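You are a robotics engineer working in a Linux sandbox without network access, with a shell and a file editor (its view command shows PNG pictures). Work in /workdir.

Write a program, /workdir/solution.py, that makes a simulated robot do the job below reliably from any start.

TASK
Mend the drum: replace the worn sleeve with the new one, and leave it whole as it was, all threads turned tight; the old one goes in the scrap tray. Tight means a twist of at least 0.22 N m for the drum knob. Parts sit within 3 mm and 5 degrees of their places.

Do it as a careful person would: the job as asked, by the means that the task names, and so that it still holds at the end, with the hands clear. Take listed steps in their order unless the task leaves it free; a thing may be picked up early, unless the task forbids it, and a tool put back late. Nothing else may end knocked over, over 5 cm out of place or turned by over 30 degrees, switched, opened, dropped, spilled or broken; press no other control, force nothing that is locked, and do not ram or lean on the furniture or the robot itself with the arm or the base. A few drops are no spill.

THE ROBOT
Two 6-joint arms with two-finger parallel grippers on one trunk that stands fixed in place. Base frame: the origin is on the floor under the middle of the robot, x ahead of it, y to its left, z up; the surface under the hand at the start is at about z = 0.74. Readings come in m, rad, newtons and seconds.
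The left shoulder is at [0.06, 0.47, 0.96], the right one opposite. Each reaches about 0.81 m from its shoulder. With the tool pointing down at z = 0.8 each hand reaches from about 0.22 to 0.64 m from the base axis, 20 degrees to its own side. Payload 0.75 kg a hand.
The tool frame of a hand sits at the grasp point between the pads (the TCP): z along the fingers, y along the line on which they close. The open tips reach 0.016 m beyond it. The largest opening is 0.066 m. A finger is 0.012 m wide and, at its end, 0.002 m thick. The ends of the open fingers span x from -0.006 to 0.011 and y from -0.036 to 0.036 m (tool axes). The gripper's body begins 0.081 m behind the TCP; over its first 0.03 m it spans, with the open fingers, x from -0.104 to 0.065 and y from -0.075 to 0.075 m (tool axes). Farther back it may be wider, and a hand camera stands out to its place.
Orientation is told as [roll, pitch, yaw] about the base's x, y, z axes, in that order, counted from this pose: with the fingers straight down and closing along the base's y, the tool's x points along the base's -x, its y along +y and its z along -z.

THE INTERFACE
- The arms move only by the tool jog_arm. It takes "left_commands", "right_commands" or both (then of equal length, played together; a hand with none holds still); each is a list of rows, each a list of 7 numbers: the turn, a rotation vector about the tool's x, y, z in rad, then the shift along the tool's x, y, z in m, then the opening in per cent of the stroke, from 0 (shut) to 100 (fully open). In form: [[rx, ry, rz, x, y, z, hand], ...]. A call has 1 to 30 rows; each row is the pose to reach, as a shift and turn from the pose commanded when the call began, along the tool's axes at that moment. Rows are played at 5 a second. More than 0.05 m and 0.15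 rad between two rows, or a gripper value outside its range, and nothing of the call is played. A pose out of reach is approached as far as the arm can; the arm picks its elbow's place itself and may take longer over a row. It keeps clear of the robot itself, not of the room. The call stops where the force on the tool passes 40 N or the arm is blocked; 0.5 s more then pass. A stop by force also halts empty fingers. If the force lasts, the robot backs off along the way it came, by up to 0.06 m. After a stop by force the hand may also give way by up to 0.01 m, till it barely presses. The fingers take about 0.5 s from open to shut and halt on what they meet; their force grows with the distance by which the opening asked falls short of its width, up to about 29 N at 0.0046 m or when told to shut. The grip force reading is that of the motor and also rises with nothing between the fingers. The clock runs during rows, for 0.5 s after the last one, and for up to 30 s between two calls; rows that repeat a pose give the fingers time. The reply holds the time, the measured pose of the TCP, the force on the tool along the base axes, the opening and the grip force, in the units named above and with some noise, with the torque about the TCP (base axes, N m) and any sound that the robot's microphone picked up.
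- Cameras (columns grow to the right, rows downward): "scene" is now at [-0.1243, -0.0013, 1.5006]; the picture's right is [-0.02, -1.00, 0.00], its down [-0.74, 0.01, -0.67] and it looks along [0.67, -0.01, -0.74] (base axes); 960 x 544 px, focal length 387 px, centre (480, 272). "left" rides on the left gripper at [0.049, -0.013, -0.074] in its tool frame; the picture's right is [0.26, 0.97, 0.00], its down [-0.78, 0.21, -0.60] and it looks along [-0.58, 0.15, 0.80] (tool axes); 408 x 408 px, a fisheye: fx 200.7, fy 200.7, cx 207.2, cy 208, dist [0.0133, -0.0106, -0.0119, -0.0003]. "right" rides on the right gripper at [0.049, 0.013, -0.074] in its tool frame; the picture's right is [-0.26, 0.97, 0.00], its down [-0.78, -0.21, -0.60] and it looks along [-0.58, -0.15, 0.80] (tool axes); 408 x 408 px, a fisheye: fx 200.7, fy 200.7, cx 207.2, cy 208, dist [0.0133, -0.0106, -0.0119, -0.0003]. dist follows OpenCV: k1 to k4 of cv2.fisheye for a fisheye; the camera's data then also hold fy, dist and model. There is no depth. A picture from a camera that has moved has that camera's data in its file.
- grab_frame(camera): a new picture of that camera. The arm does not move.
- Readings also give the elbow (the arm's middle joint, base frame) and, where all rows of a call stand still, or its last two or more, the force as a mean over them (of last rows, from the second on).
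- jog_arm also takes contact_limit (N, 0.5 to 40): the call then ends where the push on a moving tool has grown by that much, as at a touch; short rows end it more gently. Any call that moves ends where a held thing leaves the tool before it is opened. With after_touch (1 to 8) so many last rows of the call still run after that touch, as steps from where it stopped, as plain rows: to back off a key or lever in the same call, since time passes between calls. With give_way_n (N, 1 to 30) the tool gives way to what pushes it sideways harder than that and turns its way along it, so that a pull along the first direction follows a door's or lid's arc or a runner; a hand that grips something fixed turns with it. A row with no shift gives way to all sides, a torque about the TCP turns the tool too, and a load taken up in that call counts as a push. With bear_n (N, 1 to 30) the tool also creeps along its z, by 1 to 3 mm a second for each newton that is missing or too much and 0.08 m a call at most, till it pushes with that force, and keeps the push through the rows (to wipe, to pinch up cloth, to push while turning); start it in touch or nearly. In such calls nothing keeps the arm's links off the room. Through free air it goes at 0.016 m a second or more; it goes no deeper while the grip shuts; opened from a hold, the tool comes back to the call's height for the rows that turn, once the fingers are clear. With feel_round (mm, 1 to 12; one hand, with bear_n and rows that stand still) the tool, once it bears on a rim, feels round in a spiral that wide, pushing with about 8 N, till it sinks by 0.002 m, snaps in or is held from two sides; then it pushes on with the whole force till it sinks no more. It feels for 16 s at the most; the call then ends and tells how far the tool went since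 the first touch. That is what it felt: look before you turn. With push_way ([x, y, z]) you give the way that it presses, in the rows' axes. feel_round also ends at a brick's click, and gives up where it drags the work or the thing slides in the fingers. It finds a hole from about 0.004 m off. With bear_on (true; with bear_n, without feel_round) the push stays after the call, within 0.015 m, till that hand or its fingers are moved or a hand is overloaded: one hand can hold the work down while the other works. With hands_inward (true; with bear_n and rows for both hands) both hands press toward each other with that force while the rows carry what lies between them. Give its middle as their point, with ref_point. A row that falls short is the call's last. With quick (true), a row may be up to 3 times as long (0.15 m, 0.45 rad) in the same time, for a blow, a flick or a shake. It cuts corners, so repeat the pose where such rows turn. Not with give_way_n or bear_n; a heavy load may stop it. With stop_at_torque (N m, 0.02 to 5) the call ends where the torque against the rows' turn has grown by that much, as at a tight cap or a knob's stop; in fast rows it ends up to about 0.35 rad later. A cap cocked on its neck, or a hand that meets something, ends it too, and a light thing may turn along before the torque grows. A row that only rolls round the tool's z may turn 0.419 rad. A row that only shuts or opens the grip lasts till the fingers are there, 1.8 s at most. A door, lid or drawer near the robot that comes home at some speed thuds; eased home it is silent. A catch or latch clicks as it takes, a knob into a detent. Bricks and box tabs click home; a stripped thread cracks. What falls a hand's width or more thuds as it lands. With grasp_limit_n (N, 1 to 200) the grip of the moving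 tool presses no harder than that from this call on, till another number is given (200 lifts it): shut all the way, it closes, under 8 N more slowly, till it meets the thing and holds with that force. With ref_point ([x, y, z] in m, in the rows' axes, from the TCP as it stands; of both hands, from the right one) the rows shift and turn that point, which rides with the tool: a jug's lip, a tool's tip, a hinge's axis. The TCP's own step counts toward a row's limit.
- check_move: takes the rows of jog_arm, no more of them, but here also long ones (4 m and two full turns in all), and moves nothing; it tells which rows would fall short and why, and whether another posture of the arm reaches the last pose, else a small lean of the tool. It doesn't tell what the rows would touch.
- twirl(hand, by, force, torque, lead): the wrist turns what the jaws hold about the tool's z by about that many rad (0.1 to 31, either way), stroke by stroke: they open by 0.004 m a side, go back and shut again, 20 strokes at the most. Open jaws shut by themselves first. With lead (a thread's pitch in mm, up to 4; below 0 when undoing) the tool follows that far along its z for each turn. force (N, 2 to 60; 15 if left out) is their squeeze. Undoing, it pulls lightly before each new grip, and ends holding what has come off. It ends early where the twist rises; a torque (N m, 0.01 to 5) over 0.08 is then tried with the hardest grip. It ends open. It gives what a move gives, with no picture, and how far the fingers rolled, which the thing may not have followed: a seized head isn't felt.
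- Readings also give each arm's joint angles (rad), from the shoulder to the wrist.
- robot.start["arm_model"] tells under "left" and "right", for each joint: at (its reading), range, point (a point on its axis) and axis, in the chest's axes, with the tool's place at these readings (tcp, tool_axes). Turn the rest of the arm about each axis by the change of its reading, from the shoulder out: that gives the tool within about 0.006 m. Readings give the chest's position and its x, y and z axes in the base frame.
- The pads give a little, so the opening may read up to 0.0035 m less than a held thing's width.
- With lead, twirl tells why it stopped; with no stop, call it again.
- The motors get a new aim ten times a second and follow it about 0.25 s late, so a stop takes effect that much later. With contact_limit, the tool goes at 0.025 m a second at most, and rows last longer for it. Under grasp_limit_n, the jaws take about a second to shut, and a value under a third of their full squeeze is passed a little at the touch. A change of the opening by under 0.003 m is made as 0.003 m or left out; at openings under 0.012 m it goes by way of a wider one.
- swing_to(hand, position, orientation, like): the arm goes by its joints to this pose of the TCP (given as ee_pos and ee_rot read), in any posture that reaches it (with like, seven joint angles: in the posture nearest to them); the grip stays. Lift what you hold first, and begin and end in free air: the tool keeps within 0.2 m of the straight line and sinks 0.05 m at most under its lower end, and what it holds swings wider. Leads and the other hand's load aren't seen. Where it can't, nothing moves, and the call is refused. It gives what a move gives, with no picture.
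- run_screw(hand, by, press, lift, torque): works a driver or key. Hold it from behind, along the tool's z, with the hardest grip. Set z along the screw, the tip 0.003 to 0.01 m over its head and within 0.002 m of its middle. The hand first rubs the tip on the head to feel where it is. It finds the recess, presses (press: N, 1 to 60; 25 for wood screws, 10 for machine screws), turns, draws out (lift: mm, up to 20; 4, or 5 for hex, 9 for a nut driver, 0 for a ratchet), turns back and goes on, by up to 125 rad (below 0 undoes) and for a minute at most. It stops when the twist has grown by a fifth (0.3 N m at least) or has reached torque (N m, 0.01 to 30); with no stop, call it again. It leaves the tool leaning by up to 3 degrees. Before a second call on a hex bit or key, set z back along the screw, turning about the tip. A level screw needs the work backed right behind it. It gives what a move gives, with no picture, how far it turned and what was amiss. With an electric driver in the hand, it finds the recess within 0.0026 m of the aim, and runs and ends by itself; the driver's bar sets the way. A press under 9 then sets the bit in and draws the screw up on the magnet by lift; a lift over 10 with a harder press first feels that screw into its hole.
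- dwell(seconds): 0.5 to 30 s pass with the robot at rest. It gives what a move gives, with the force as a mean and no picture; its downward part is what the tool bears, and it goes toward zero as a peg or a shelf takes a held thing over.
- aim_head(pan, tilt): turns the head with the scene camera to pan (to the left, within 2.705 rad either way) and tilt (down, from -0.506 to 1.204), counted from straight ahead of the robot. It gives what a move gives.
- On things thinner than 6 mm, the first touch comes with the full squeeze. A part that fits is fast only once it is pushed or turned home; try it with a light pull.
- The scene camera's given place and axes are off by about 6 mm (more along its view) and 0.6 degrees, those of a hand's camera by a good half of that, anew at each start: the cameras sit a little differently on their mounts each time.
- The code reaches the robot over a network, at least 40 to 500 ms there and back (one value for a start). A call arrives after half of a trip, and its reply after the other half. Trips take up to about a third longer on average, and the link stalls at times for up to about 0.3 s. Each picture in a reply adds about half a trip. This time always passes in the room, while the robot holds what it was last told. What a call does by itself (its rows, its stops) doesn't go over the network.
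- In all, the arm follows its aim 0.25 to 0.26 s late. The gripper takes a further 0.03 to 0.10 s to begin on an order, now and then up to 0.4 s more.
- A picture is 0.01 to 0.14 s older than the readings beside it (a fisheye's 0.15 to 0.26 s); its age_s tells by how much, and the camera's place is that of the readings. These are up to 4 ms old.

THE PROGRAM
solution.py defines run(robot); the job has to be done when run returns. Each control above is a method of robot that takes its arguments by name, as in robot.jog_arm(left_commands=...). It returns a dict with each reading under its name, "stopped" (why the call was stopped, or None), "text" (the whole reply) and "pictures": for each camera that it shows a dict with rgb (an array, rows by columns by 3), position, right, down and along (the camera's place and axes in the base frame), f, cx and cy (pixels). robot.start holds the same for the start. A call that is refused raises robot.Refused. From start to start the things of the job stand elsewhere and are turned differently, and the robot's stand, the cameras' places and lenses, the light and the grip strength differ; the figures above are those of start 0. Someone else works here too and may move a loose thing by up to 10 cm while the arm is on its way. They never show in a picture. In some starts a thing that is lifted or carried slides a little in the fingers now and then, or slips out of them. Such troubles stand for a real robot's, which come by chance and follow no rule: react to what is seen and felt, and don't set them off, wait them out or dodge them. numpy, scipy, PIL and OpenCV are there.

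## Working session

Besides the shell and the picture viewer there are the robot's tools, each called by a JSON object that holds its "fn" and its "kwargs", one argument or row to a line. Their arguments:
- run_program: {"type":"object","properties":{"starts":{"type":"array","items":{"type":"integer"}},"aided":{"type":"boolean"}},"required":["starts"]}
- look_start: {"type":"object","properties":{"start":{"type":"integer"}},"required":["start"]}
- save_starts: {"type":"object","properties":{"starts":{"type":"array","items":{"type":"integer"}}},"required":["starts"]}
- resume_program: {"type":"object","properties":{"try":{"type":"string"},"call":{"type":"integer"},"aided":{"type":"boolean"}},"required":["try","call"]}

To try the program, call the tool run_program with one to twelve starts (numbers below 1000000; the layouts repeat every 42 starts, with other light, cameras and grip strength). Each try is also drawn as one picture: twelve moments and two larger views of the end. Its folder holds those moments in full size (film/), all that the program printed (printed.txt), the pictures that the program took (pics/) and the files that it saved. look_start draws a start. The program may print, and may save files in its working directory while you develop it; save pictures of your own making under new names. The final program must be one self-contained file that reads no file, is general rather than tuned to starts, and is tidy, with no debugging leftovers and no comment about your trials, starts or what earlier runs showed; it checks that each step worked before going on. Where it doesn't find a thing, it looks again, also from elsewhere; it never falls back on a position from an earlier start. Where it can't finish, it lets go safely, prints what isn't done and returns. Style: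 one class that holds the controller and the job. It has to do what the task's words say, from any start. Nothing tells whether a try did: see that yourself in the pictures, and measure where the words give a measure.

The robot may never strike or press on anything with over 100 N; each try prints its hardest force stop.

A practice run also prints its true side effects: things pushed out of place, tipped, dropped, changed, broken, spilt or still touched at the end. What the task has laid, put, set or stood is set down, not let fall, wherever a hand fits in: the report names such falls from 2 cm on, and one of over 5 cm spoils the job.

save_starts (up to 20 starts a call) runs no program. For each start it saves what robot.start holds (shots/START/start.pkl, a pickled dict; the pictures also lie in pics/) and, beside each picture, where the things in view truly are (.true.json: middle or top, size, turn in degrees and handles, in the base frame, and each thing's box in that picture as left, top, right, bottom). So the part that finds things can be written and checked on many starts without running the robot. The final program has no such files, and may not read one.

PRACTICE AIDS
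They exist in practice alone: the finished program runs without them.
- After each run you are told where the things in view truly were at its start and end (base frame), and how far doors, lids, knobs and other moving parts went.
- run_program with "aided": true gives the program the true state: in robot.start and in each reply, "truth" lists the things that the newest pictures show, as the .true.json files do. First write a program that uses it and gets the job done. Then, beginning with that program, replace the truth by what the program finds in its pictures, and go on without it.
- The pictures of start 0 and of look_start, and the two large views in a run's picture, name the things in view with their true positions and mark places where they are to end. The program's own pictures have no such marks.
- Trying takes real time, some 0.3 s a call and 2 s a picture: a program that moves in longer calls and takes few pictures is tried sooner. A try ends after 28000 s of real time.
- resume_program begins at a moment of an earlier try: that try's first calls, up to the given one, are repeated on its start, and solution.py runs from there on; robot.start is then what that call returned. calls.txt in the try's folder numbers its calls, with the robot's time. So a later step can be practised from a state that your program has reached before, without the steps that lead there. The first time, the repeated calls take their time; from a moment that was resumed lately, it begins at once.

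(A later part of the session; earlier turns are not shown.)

{"fn": "run_program", "kwargs": {
  "starts": [9,16,7,20,32,31,25,35,19,27],
  "aided": true
}}

```text
start 9: the program ran to its end; ended at 693 s after 495 calls; force stops 0; side effects: none; picture: runs/020_start9/film.png
truly, at the start (base frame, m): drum setting post middle [0.336, 0.125, 0.816], turned -47.0 degrees; wide steel flange middle [0.336, 0.125, 0.779], turned -47.0 degrees; new sleeve middle [0.361, 0.293, 0.769], turned 34.0 degrees; blue fine sleeve middle [0.336, 0.125, 0.839], turned -47.0 degrees; thick alloy flange middle [0.336, 0.125, 0.864], turned -47.0 degrees; drum knob middle [0.336, 0.125, 0.88], turned -47.0 degrees; worn sleeve middle [0.336, 0.125, 0.801], turned -47.0 degrees; scrap tray top [0.432, -0.191, 0.754], turned -92.0 degrees; sanding drum parts board middle [0.382, 0.061, 0.745], turned -92.0 degrees; scrap tray middle [0.432, -0.191, 0.764], turned -92.0 degrees
truly, at the end (base frame, m): drum setting post middle [0.339, 0.122, 0.816], turned -48.0 degrees; wide steel flange middle [0.339, 0.121, 0.779], turned -47.0 degrees; new sleeve middle [0.339, 0.121, 0.801], turned 13.0 degrees; blue fine sleeve middle [0.339, 0.121, 0.839], turned -43.0 degrees; thick alloy flange middle [0.339, 0.121, 0.863], turned -47.0 degrees; drum knob middle [0.339, 0.122, 0.88], turned 16.0 degrees; worn sleeve middle [0.431, -0.193, 0.773], turned -108.0 degrees; scrap tray top [0.432, -0.192, 0.754], turned -92.0 degrees; scrap tray middle [0.432, -0.192, 0.764], turned -92.0 degrees
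The drum is mended, and the worn sleeve is in the scrap tray.

start 16: the program ran to its end; ended at 788 s after 580 calls; force stops 0; side effects: none; picture: runs/020_start16/film.png
truly, at the start (base frame, m): drum setting post middle [0.388, 0.088, 0.816], turned -108.0 degrees; wide steel flange middle [0.388, 0.088, 0.779], turned -108.0 degrees; new sleeve middle [0.552, 0.071, 0.769], turned -57.0 degrees; blue fine sleeve middle [0.388, 0.088, 0.839], turned -108.0 degrees; thick alloy flange middle [0.388, 0.088, 0.864], turned -108.0 degrees; drum knob middle [0.388, 0.088, 0.88], turned -108.0 degrees; worn sleeve middle [0.388, 0.088, 0.801], turned -108.0 degrees; scrap tray top [0.483, -0.184, 0.754], turned -91.0 degrees; sanding drum parts board middle [0.428, 0.067, 0.745], turned -91.0 degrees; scrap tray middle [0.483, -0.184, 0.764], turned -91.0 degrees
truly, at the end (base frame, m): drum setting post middle [0.391, 0.086, 0.816], turned -109.0 degrees; wide steel flange middle [0.391, 0.086, 0.779], turned -108.0 degrees; new sleeve middle [0.391, 0.086, 0.801], turned -98.0 degrees; blue fine sleeve middle [0.39, 0.086, 0.839], turned -108.0 degrees; thick alloy flange middle [0.391, 0.086, 0.863], turned -108.0 degrees; drum knob middle [0.391, 0.086, 0.88], turned -15.0 degrees; worn sleeve middle [0.481, -0.185, 0.773], turned -167.0 degrees; scrap tray top [0.483, -0.184, 0.754], turned -91.0 degrees; scrap tray middle [0.483, -0.184, 0.764], turned -91.0 degrees
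TROUBLE 346 LookupError('the flange slipped out of the fingers')
The drum is mended, and the worn sleeve is in the scrap tray.

start 7: the program ran to its end; ended at 682 s after 471 calls; force stops 1, the hardest at 46 N; side effects: none; picture: runs/020_start7/film.png
truly, at the start (base frame, m): drum setting post middle [0.317, 0.21, 0.816], turned -38.0 degrees; wide steel flange middle [0.317, 0.21, 0.779], turned -38.0 degrees; new sleeve middle [0.383, 0.416, 0.769], turned -94.0 degrees; blue fine sleeve middle [0.317, 0.21, 0.839], turned -38.0 degrees; thick alloy flange middle [0.317, 0.21, 0.864], turned -38.0 degrees; drum knob middle [0.317, 0.21, 0.88], turned -38.0 degrees; worn sleeve middle [0.317, 0.21, 0.801], turned -38.0 degrees; scrap tray top [0.374, -0.064, 0.754], turned -90.0 degrees
truly, at the end (base frame, m): drum setting post middle [0.32, 0.207, 0.816], turned -38.0 degrees; wide steel flange middle [0.32, 0.207, 0.779], turned -38.0 degrees; new sleeve middle [0.32, 0.208, 0.801], turned -127.0 degrees; blue fine sleeve middle [0.319, 0.208, 0.839], turned -38.0 degrees; thick alloy flange middle [0.32, 0.207, 0.863], turned -32.0 degrees; drum knob middle [0.32, 0.207, 0.88], turned 52.0 degrees; worn sleeve middle [0.374, -0.066, 0.773], turned -52.0 degrees; scrap tray top [0.374, -0.065, 0.754], turned -90.0 degrees; sanding drum parts board middle [0.314, 0.184, 0.745], turned -90.0 degrees
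The drum is mended, and the worn sleeve is in the scrap tray.

start 20: the program ran to its end; ended at 1113 s after 746 calls; force stops 0; side effects: none; picture: runs/020_start20/film.png
truly, at the start (base frame, m): drum setting post middle [0.438, 0.013, 0.816], turned -58.0 degrees; wide steel flange middle [0.438, 0.013, 0.779], turned -58.0 degrees; new sleeve middle [0.489, 0.385, 0.769], turned 28.0 degrees; blue fine sleeve middle [0.438, 0.013, 0.839], turned -58.0 degrees; thick alloy flange middle [0.438, 0.013, 0.864], turned -58.0 degrees; drum knob middle [0.438, 0.013, 0.88], turned -58.0 degrees; worn sleeve middle [0.438, 0.013, 0.801], turned -58.0 degrees; scrap tray top [0.488, -0.147, 0.754], turned -90.0 degrees; scrap tray middle [0.488, -0.147, 0.764], turned -90.0 degrees; sanding drum parts board middle [0.426, 0.103, 0.745], turned -90.0 degrees
truly, at the end (base frame, m): drum setting post middle [0.446, 0.007, 0.816], turned -60.0 degrees; wide steel flange middle [0.446, 0.007, 0.779], turned -63.0 degrees; new sleeve middle [0.446, 0.007, 0.801], turned -19.0 degrees; blue fine sleeve middle [0.447, 0.007, 0.839], turned -65.0 degrees; thick alloy flange middle [0.446, 0.007, 0.864], turned -60.0 degrees; drum knob middle [0.446, 0.007, 0.88], turned -62.0 degrees; worn sleeve middle [0.486, -0.146, 0.773], turned -91.0 degrees; scrap tray top [0.488, -0.147, 0.754], turned -90.0 degrees
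TROUBLE 161 LookupError('the hand did not get to its place')
The drum is mended, and the worn sleeve is in the scrap tray.

start 32: the program ran to its end; ended at 717 s after 472 calls; force stops 0; side effects: none; picture: runs/020_start32/film.png
truly, at the start (base frame, m): drum setting post middle [0.386, 0.104, 0.816], turned -116.0 degrees; wide steel flange middle [0.386, 0.104, 0.779], turned -116.0 degrees; new sleeve middle [0.419, 0.315, 0.769], turned 141.0 degrees; blue fine sleeve middle [0.386, 0.104, 0.839], turned -116.0 degrees; thick alloy flange middle [0.386, 0.104, 0.864], turned -116.0 degrees; drum knob middle [0.386, 0.104, 0.88], turned -116.0 degrees; worn sleeve middle [0.386, 0.104, 0.801], turned -116.0 degrees; scrap tray top [0.561, 0.129, 0.754], turned -79.0 degrees; sanding drum parts board middle [0.435, 0.147, 0.745], turned -93.0 degrees; scrap tray middle [0.561, 0.129, 0.764], turned -79.0 degrees
truly, at the end (base frame, m): drum setting post middle [0.389, 0.1, 0.816], turned -116.0 degrees; wide steel flange middle [0.389, 0.1, 0.779], turned -117.0 degrees; new sleeve middle [0.389, 0.101, 0.801], turned 121.0 degrees; blue fine sleeve middle [0.389, 0.101, 0.839], turned -116.0 degrees; thick alloy flange middle [0.389, 0.1, 0.863], turned -121.0 degrees; drum knob middle [0.389, 0.1, 0.88], turned -29.0 degrees; worn sleeve middle [0.559, 0.128, 0.773], turned -102.0 degrees; scrap tray top [0.561, 0.129, 0.754], turned -79.0 degrees
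The drum is mended, and the worn sleeve is in the scrap tray.

start 31: the program ran to its end; ended at 1152 s after 738 calls; force stops 1, the hardest at 40 N; side effects: none; picture: runs/020_start31/film.png
truly, at the start (base frame, m): drum setting post middle [0.549, 0.166, 0.816], turned -135.0 degrees; wide steel flange middle [0.549, 0.166, 0.779], turned -135.0 degrees; new sleeve middle [0.417, 0.332, 0.769], turned -126.0 degrees; blue fine sleeve middle [0.549, 0.166, 0.839], turned -135.0 degrees; thick alloy flange middle [0.549, 0.166, 0.864], turned -135.0 degrees; drum knob middle [0.549, 0.166, 0.88], turned -135.0 degrees; worn sleeve middle [0.549, 0.166, 0.801], turned -135.0 degrees; scrap tray top [0.529, -0.148, 0.754], turned -90.0 degrees; scrap tray middle [0.529, -0.148, 0.764], turned -90.0 degrees; sanding drum parts board middle [0.47, 0.102, 0.745], turned -90.0 degrees
truly, at the end (base frame, m): drum setting post middle [0.544, 0.161, 0.816], turned -134.0 degrees; wide steel flange middle [0.545, 0.162, 0.779], turned -133.0 degrees; new sleeve middle [0.545, 0.161, 0.801], turned -135.0 degrees; blue fine sleeve middle [0.544, 0.161, 0.839], turned -135.0 degrees; thick alloy flange middle [0.544, 0.162, 0.863], turned -140.0 degrees; drum knob middle [0.544, 0.161, 0.88], turned 67.0 degrees; worn sleeve middle [0.528, -0.15, 0.773], turned 180.0 degrees; scrap tray top [0.529, -0.149, 0.754], turned -90.0 degrees
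TROUBLE 406 LookupError('the flange slipped out of the fingers')
The drum is mended, and the worn sleeve is in the scrap tray.

start 25: the program ran to its end; ended at 656 s after 527 calls; force stops 0; side effects: none; picture: runs/020_start25/film.png
truly, at the start (base frame, m): drum setting post middle [0.352, 0.077, 0.816], turned -111.0 degrees; wide steel flange middle [0.352, 0.077, 0.779], turned -111.0 degrees; new sleeve middle [0.422, 0.261, 0.769], turned -99.0 degrees; blue fine sleeve middle [0.352, 0.077, 0.839], turned -111.0 degrees; thick alloy flange middle [0.352, 0.077, 0.864], turned -111.0 degrees; drum knob middle [0.352, 0.077, 0.88], turned -111.0 degrees; worn sleeve middle [0.352, 0.077, 0.801], turned -111.0 degrees; scrap tray top [0.389, -0.102, 0.754], turned -93.0 degrees; scrap tray middle [0.389, -0.102, 0.764], turned -93.0 degrees; sanding drum parts board middle [0.344, 0.151, 0.745], turned -93.0 degrees; sanding drum leaflet middle [0.676, -0.036, 0.873], turned -97.0 degrees
truly, at the end (base frame, m): drum setting post middle [0.354, 0.074, 0.816], turned -113.0 degrees; wide steel flange middle [0.354, 0.075, 0.779], turned -112.0 degrees; new sleeve middle [0.354, 0.075, 0.801], turned -122.0 degrees; blue fine sleeve middle [0.354, 0.075, 0.839], turned -110.0 degrees; thick alloy flange middle [0.353, 0.075, 0.863], turned -113.0 degrees; drum knob middle [0.354, 0.074, 0.88], turned -17.0 degrees; worn sleeve middle [0.387, -0.103, 0.773], turned -154.0 degrees; scrap tray top [0.389, -0.102, 0.754], turned -93.0 degrees
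The drum is mended, and the worn sleeve is in the scrap tray.

start 35: the program ran to its end; ended at 618 s after 478 calls; force stops 0; side effects: none; picture: runs/020_start35/film.png
truly, at the start (base frame, m): drum setting post middle [0.404, 0.182, 0.816], turned -133.0 degrees; wide steel flange middle [0.404, 0.182, 0.779], turned -133.0 degrees; new sleeve middle [0.324, 0.374, 0.769], turned 133.0 degrees; blue fine sleeve middle [0.404, 0.182, 0.839], turned -133.0 degrees; thick alloy flange middle [0.404, 0.182, 0.864], turned -133.0 degrees; drum knob middle [0.404, 0.182, 0.88], turned -133.0 degrees; worn sleeve middle [0.404, 0.182, 0.801], turned -133.0 degrees; scrap tray top [0.375, -0.003, 0.754], turned -91.0 degrees; scrap tray middle [0.375, -0.003, 0.764], turned -91.0 degrees; sanding drum parts board middle [0.319, 0.248, 0.745], turned -91.0 degrees; sanding drum leaflet middle [0.661, 0.055, 0.873], turned -98.0 degrees
truly, at the end (base frame, m): drum setting post middle [0.407, 0.18, 0.816], turned -133.0 degrees; wide steel flange middle [0.407, 0.18, 0.779], turned -134.0 degrees; new sleeve middle [0.407, 0.18, 0.801], turned 107.0 degrees; blue fine sleeve middle [0.407, 0.18, 0.839], turned -134.0 degrees; thick alloy flange middle [0.407, 0.18, 0.863], turned -130.0 degrees; drum knob middle [0.407, 0.18, 0.88], turned -73.0 degrees; worn sleeve middle [0.375, -0.003, 0.773], turned 98.0 degrees; scrap tray top [0.375, -0.003, 0.754], turned -91.0 degrees; sanding drum parts board middle [0.32, 0.247, 0.745], turned -91.0 degrees; blue work t-shirt middle [0.662, 0.529, 0.784], its own corners (two of the hem, then the upper outer ends) [[0.568, 0.521, 0.743], [0.672, 0.547, 0.742], [0.581, 0.401, 0.752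], [0.593, 0.589, 0.741]], the middle of its top edge [0.772, 0.497, 0.745], 12% lying open
The drum is mended, and the worn sleeve is in the scrap tray.

start 19: the program ran to its end; ended at 668 s after 534 calls; force stops 0; side effects: none; picture: runs/020_start19/film.png
truly, at the start (base frame, m): drum setting post middle [0.321, 0.095, 0.816], turned -108.0 degrees; wide steel flange middle [0.321, 0.095, 0.779], turned -108.0 degrees; new sleeve middle [0.425, 0.316, 0.769], turned -44.0 degrees; blue fine sleeve middle [0.321, 0.095, 0.839], turned -108.0 degrees; thick alloy flange middle [0.321, 0.095, 0.864], turned -108.0 degrees; drum knob middle [0.321, 0.095, 0.88], turned -108.0 degrees; worn sleeve middle [0.321, 0.095, 0.801], turned -108.0 degrees; scrap tray top [0.394, -0.065, 0.754], turned -88.0 degrees; sanding drum parts board middle [0.326, 0.183, 0.745], turned -88.0 degrees; scrap tray middle [0.394, -0.065, 0.764], turned -88.0 degrees; sanding drum leaflet middle [0.639, 0.004, 0.873], turned -93.0 degrees
truly, at the end (base frame, m): drum setting post middle [0.323, 0.091, 0.816], turned -109.0 degrees; wide steel flange middle [0.323, 0.091, 0.779], turned -111.0 degrees; new sleeve middle [0.323, 0.09, 0.801], turned -91.0 degrees; blue fine sleeve middle [0.323, 0.09, 0.839], turned -110.0 degrees; thick alloy flange middle [0.323, 0.091, 0.863], turned -108.0 degrees; drum knob middle [0.323, 0.091, 0.88], turned -28.0 degrees; worn sleeve middle [0.394, -0.066, 0.773], turned -109.0 degrees; scrap tray top [0.394, -0.065, 0.754], turned -88.0 degrees; sanding drum parts board middle [0.327, 0.182, 0.745], turned -88.0 degrees
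The drum is mended, and the worn sleeve is in the scrap tray.

start 27: the program ran to its end; ended at 245 s after 173 calls; force stops 1, the hardest at 40 N; side effects: none; picture: runs/020_start27/film.png
truly, at the start (base frame, m): drum setting post middle [0.475, 0.136, 0.816], turned -130.0 degrees; wide steel flange middle [0.475, 0.136, 0.779], turned -130.0 degrees; new sleeve middle [0.419, 0.28, 0.769], turned 8.0 degrees; blue fine sleeve middle [0.475, 0.136, 0.839], turned -130.0 degrees; thick alloy flange middle [0.475, 0.136, 0.864], turned -130.0 degrees; drum knob middle [0.475, 0.136, 0.88], turned -130.0 degrees; worn sleeve middle [0.475, 0.136, 0.801], turned -130.0 degrees; scrap tray top [0.559, -0.175, 0.754], turned -90.0 degrees; sanding drum parts board middle [0.498, 0.074, 0.745], turned -90.0 degrees; scrap tray middle [0.559, -0.175, 0.764], turned -90.0 degrees
truly, at the end (base frame, m): drum setting post middle [0.468, 0.172, 0.816], turned -155.0 degrees; wide steel flange middle [0.468, 0.172, 0.779], turned -155.0 degrees; new sleeve middle [0.419, 0.28, 0.769], turned 8.0 degrees; blue fine sleeve middle [0.467, 0.173, 0.839], turned -155.0 degrees; thick alloy flange middle [0.468, 0.172, 0.864], turned -155.0 degrees; drum knob middle [0.521, 0.274, 0.761], turned 96.0 degrees; worn sleeve middle [0.468, 0.172, 0.801], turned -155.0 degrees; scrap tray top [0.559, -0.175, 0.754], turned -90.0 degrees
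TROUBLE 142 LookupError('the post is not where it was')
Stopped, as the post is nowhere to be seen. Not done: take the flange off; take the blue sleeve off; put the worn sleeve in the tray; fit the new sleeve; put the blue sleeve back; put the flange back; screw the knob tight.
TROUBLE 171 RuntimeError('the post is nowhere to be seen')
```

```bash
cd /workdir && cut -c1-210 runs/020_start27/notes.txt | grep -v "^.*mount" | head -75
```

```text
11 t14   pic3 m0.83 post [467.6 133.3 758. ] q0.85 true [0.475, 0.136, 0.816] -130.0 0
11 t14   pic3 m0.83 scrap tray [ 549.3 -178.5  764.5] q0.96 true [0.559, -0.175, 0.764] -90.0 0
11 t14   pic3 m0.83 new sleeve [411.2 278.8 767.6] q0.64 true [0.419, 0.28, 0.769] 8.0 0
21 t34   pic6 m0.59 post [462.8 131.1 759.8] q0.81 true [0.475, 0.136, 0.816] -130.0 0
21 t34   pic6 m0.59 knob [463.5 131.  879.2] q1.00 true [0.475, 0.136, 0.88] -130.0 0
24 t37   pic7 m0.51 post [462.5 131.6 760.2] q0.76 true [0.475, 0.136, 0.816] -130.0 0
24 t37   pic7 m0.51 knob [462.4 131.4 879.6] q0.97 true [0.475, 0.136, 0.88] -130.0 0
29 t42   pic8 m0.54 post [462.1 132.  759.7] q0.71 true [0.475, 0.136, 0.816] -130.0 0
29 t42   pic8 m0.54 knob [461.5 131.6 879.9] q0.94 true [0.475, 0.136, 0.88] -130.0 0
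37 t51 crack [461.2 130.7 890.5] [ 0.7 -0.6] roll -1.281 w 0.0352 Fz 18.3 Tz -0.13
43 t60   pic9 m0.60 post [462.5 132.3 759.7] q0.71 true [0.475, 0.136, 0.816] -130.0 0
43 t60   pic9 m0.60 knob [462.3 132.  880.9] q0.96 true [0.475, 0.136, 0.881] 108.0 0
49 t68 crack [462.1 131.7 891.6] [ 0.6 -0.6] roll -1.309 w 0.0352 Fz 16.7 Tz -0.11
55 t77   pic10 m0.60 post [462.7 132.3 759.9] q0.71 true [0.476, 0.135, 0.816] -130.0 0
55 t77   pic10 m0.60 knob [462.5 131.8 882. ] q0.97 true [0.476, 0.135, 0.882] -12.0 0
67 t92   pic11 m0.54 post [462.7 132.3 760. ] q0.72 true [0.476, 0.135, 0.816] -130.0 0
67 t92   pic11 m0.54 knob [462.6 132.  883. ] q0.95 true [0.476, 0.135, 0.883] -132.0 0
79 t108   pic12 m0.56 post [462.7 132.3 760. ] q0.72 true [0.475, 0.135, 0.816] -130.0 0
79 t108   pic12 m0.56 knob [462.5 131.8 884. ] q0.95 true [0.475, 0.135, 0.884] 109.0 0
91 t123   pic13 m0.51 post [462.8 132.3 759.7] q0.68 true [0.476, 0.135, 0.816] -130.0 0
91 t123   pic13 m0.51 knob [462.7 132.  885.1] q0.94 true [0.476, 0.135, 0.885] -11.0 0
99 t135   pic14 m0.54 post [462.8 132.  760.1] q0.69 true [0.476, 0.135, 0.816] -130.0 0
99 t135   pic14 m0.54 knob [462.6 131.7 886.1] q0.97 true [0.476, 0.135, 0.886] -132.0 0
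108 t148   pic15 m0.53 post [462.9 132.1 759.9] q0.69 true [0.476, 0.135, 0.816] -130.0 0
108 t148   pic15 m0.53 knob [462.9 131.8 887.2] q0.96 true [0.476, 0.135, 0.887] 108.0 0
118 t161   pic16 m0.54 post [462.9 132.  760. ] q0.71 true [0.476, 0.135, 0.816] -130.0 0
118 t161   pic16 m0.54 knob [462.9 131.7 888.1] q0.96 true [0.476, 0.135, 0.888] -12.0 0
123 t169 pull 7.52 4.0 [461.6 133.9 905.4] [-0.3  0.2] roll 2.582 w 0.0352 Fz -20.2 Tz 0.05
126 t171   pic17 m0.55 knob [459.7 135.6 898.1] q0.80 true [0.473, 0.139, 0.898] -132.0 1 held [-0.5  0.1 12.8] [0.  0.4]
127 t174 HEARD ['stopped in row 8 (left hand): the force on the tool passed its limit at 40 N (the readings are from after the stop); the commanded pose is now the measured one'] [-19.9, 14.6, -3.3]
131 t182   pic18 m0.38 knob [508.4 266.  788.8] q0.91 true [0.521, 0.269, 0.789] 96.0 1 held [-0.2  0.1 14.2] [-3.4  0. ]
132 t184 down [507.2 271.  779.6] [ 4. -2.] roll 0.002 w 0.0352 Fz 4.8 Tz 0.03 load-post [ 45.5 138.5 765.4]
136 t189   pic19 m0.39 knob [508.6 270.8 760.8] q0.99 true [0.521, 0.274, 0.761] 96.0 0
139 t191 PLAN flange mat left 0.0 [0.462 0.353 0.755]
142 t196   pic21 m0.74 post [465.7 129.8 760.1] q0.06 true [0.468, 0.172, 0.816] -155.0 0
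142 t196 TROUBLE LookupError('the post is not where it was') ['attempt', 'bring', 'pick', 'close_in', 'locate', 'locate']
143 t196 TRUTH post [0.468, 0.172, 0.816] -155.0 0; scrap tray [0.559, -0.175, 0.764] -90.0 0; knob [0.521, 0.274, 0.761] 96.0 0; flange [0.468, 0.172, 0.864] -155.0 0; blue sleeve [0.467, 0.173, 0.839] -155.0 
149 t207   pic23 m0.55 post [455.7 168.  759.4] q0.78 true [0.468, 0.172, 0.816] -155.0 0
149 t207 FIND [0.46  0.17  0.758] 0.4445919394493103 0.0
152 t210   pic24 m0.57 post [455.6 168.4 759.3] q0.78 true [0.468, 0.172, 0.816] -155.0 0
152 t210 FIND [0.463 0.132 0.76 ] 0.4219774901866913 0.0
155 t214   pic25 m0.49 post [455.7 168.5 759.5] q0.79 true [0.468, 0.172, 0.816] -155.0 0
155 t214 FIND [0.426 0.071 0.75 ] 0.4664596617221832 0.0
168 t236   pic29 m0.32 post [ 572.3 -195.1  758.9] q0.26 true [0.468, 0.172, 0.816] -155.0 0
168 t236 FIND [ 0.427 -0.209  0.75 ] 0.2247169017791748 0.0
171 t240 TROUBLE RuntimeError('the post is nowhere to be seen') ['mend', 'attempt', 'find']
172 t240 TRUTH post [0.468, 0.172, 0.816] -155.0 0; scrap tray [0.559, -0.175, 0.764] -90.0 0; knob [0.521, 0.274, 0.761] 96.0 0; flange [0.468, 0.172, 0.864] -155.0 0; blue sleeve [0.467, 0.173, 0.839] -155.0 
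```

```bash
cd /workdir && for s in 7 31; do grep -B4 -A3 "passed its limit" runs/020_start$s/notes.txt | cut -c1-230; echo; done; grep -B4 "TROUBLE" runs/020_start20/notes.txt | cut -c1-200; grep -A6 -B3 "TROUBLE" runs/020_start31/notes.txt | cut -c1-200
```

```text
127 t201   pic23 m0.27 post [322.8 209.8 759.1] q0.68 true [0.317, 0.209, 0.816] -38.0 0
129 t204 gripped flange [323.8 207.9 875.6] [-0.1 -0.1] roll 0.006 w 0.0528 Fz 9.0 Tz -0.1
132 t207   pic24 m0.32 flange [321.1 210.6 897.7] q0.91 true [0.316, 0.21, 0.898] -39.0 0 held [ 2.4  0.2 12.6] [ 0.1 -0.8]
135 t214   pic25 m0.31 flange [277.2 426.9 777. ] q0.61 true [0.272, 0.426, 0.776] -5.0 1 held [ 2.7 -0.1 11.6] [-1.1 -0.3]
136 t216 HEARD ['stopped in row 5 (left hand): the force on the tool passed its limit at 46 N (the readings are from after the stop); the commanded pose is now the measured one'] [-5.2, -0.7, 5.5]
136 t216 down [280.  425.5 767.3] [ 1.5 -0.5] roll 0.014 w 0.0528 Fz 5.5 Tz 0.12 load-post [-45.1 216.1 755.6]
140 t221   pic26 m0.39 flange [278.3 426.1 754.7] q0.98 true [0.272, 0.425, 0.755] -4.0 0
143 t224 PLAN blue sleeve mat left 0.0 [0.396 0.327 0.769]

164 t325   pic24 m0.23 knob [542.7 174.3 889.3] q0.87 true [0.547, 0.164, 0.888] -23.0 0
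173 t339 pull 7.97 0.5 [536.7 172.2 898.8] [13.7  8.6] roll 1.104 w 0.0353 Fz -14.2 Tz -0.02
178 t348   pic25 m0.22 post [540.6 174.7 760.9] q0.78 true [0.544, 0.165, 0.816] -133.0 0
178 t348   pic25 m0.22 knob [540.4 174.9 889.7] q0.92 true [0.544, 0.165, 0.888] 90.0 0
184 t359 HEARD ['stopped in row 3 (left hand): the force on the tool passed its limit at 40 N (the readings are from after the stop); the commanded pose is now the measured one'] [-2.1, -0.2, -2.1]
184 t359 pull 8.34 1.0 [533.5 169.8 902.4] [12.3  9.9] roll 1.207 w 0.0353 Fz -2.1 Tz -0.05
189 t367   pic26 m0.25 post [535.3 172.4 760.5] q0.78 true [0.539, 0.163, 0.816] -133.0 0
189 t367   pic26 m0.25 knob [535.2 172.7 890.1] q0.89 true [0.539, 0.163, 0.889] -144.0 0

146 t243   pic20 m0.39 post [454.   23.6 761.1] q0.71 true [0.438, 0.009, 0.816] -55.0 0
146 t243   pic20 m0.39 knob [454.1  25.2 887.2] q0.74 true [0.438, 0.009, 0.885] 135.0 0
156 t262   pic21 m0.42 post [454.2  23.5 761.1] q0.70 true [0.439, 0.009, 0.816] -55.0 0
156 t262   pic21 m0.42 knob [454.2  24.6 887.5] q0.73 true [0.439, 0.009, 0.886] -104.0 0
161 t266 TROUBLE LookupError('the hand did not get to its place') ['attempt', 'unscrew', 'seize_knob', 'settle']
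402 t630 gripped flange [584.7 331.7 769.1] [ 8.1 -2.4] roll -0.002 w 0.0515 Fz 4.4 Tz -0.09
405 t632   pic78 m0.22 flange [584.9 331.5 776.5] q0.84 true [0.591, 0.322, 0.775] -118.0 0 held [ 1.6 -0.  12.7] [-8.5  0. ]
406 t635 HEARD ['stopped in row 6 (left hand): the held thing left the tool; the commanded pose is now the measured one'] [-1.9, 0.0, -0.9]
406 t635 TROUBLE LookupError('the flange slipped out of the fingers') ['attempt', 'bring', 'put_on', 'hover', 'travel', 'fly', 'follow', 'send', 'play']
407 t635 TRUTH post [0.539, 0.163, 0.816] -133.0 0; scrap tray [0.529, -0.148, 0.764] -90.0 0; knob [0.511, 0.303, 0.761] -80.0 0; flange [0.59, 0.322, 0.755] -123.0 0; blue sleeve [0.539, 0.164, 0.83
414 t646   pic80 m0.52 flange [584.5 332.8 757.1] q1.00 true [0.59, 0.322, 0.755] -123.0 0
414 t646 FIND [0.585 0.333 0.755] 0.9397298097610474 0.0
416 t647 PLAN flange post left 0.15 None
419 t650   pic82 m0.38 flange [584.3 331.9 755. ] q1.00 true [0.59, 0.322, 0.755] -123.0 0
422 t653   pic83 m0.28 flange [583.8 331.7 755.6] q1.00 true [0.59, 0.322, 0.755] -123.0 0
```

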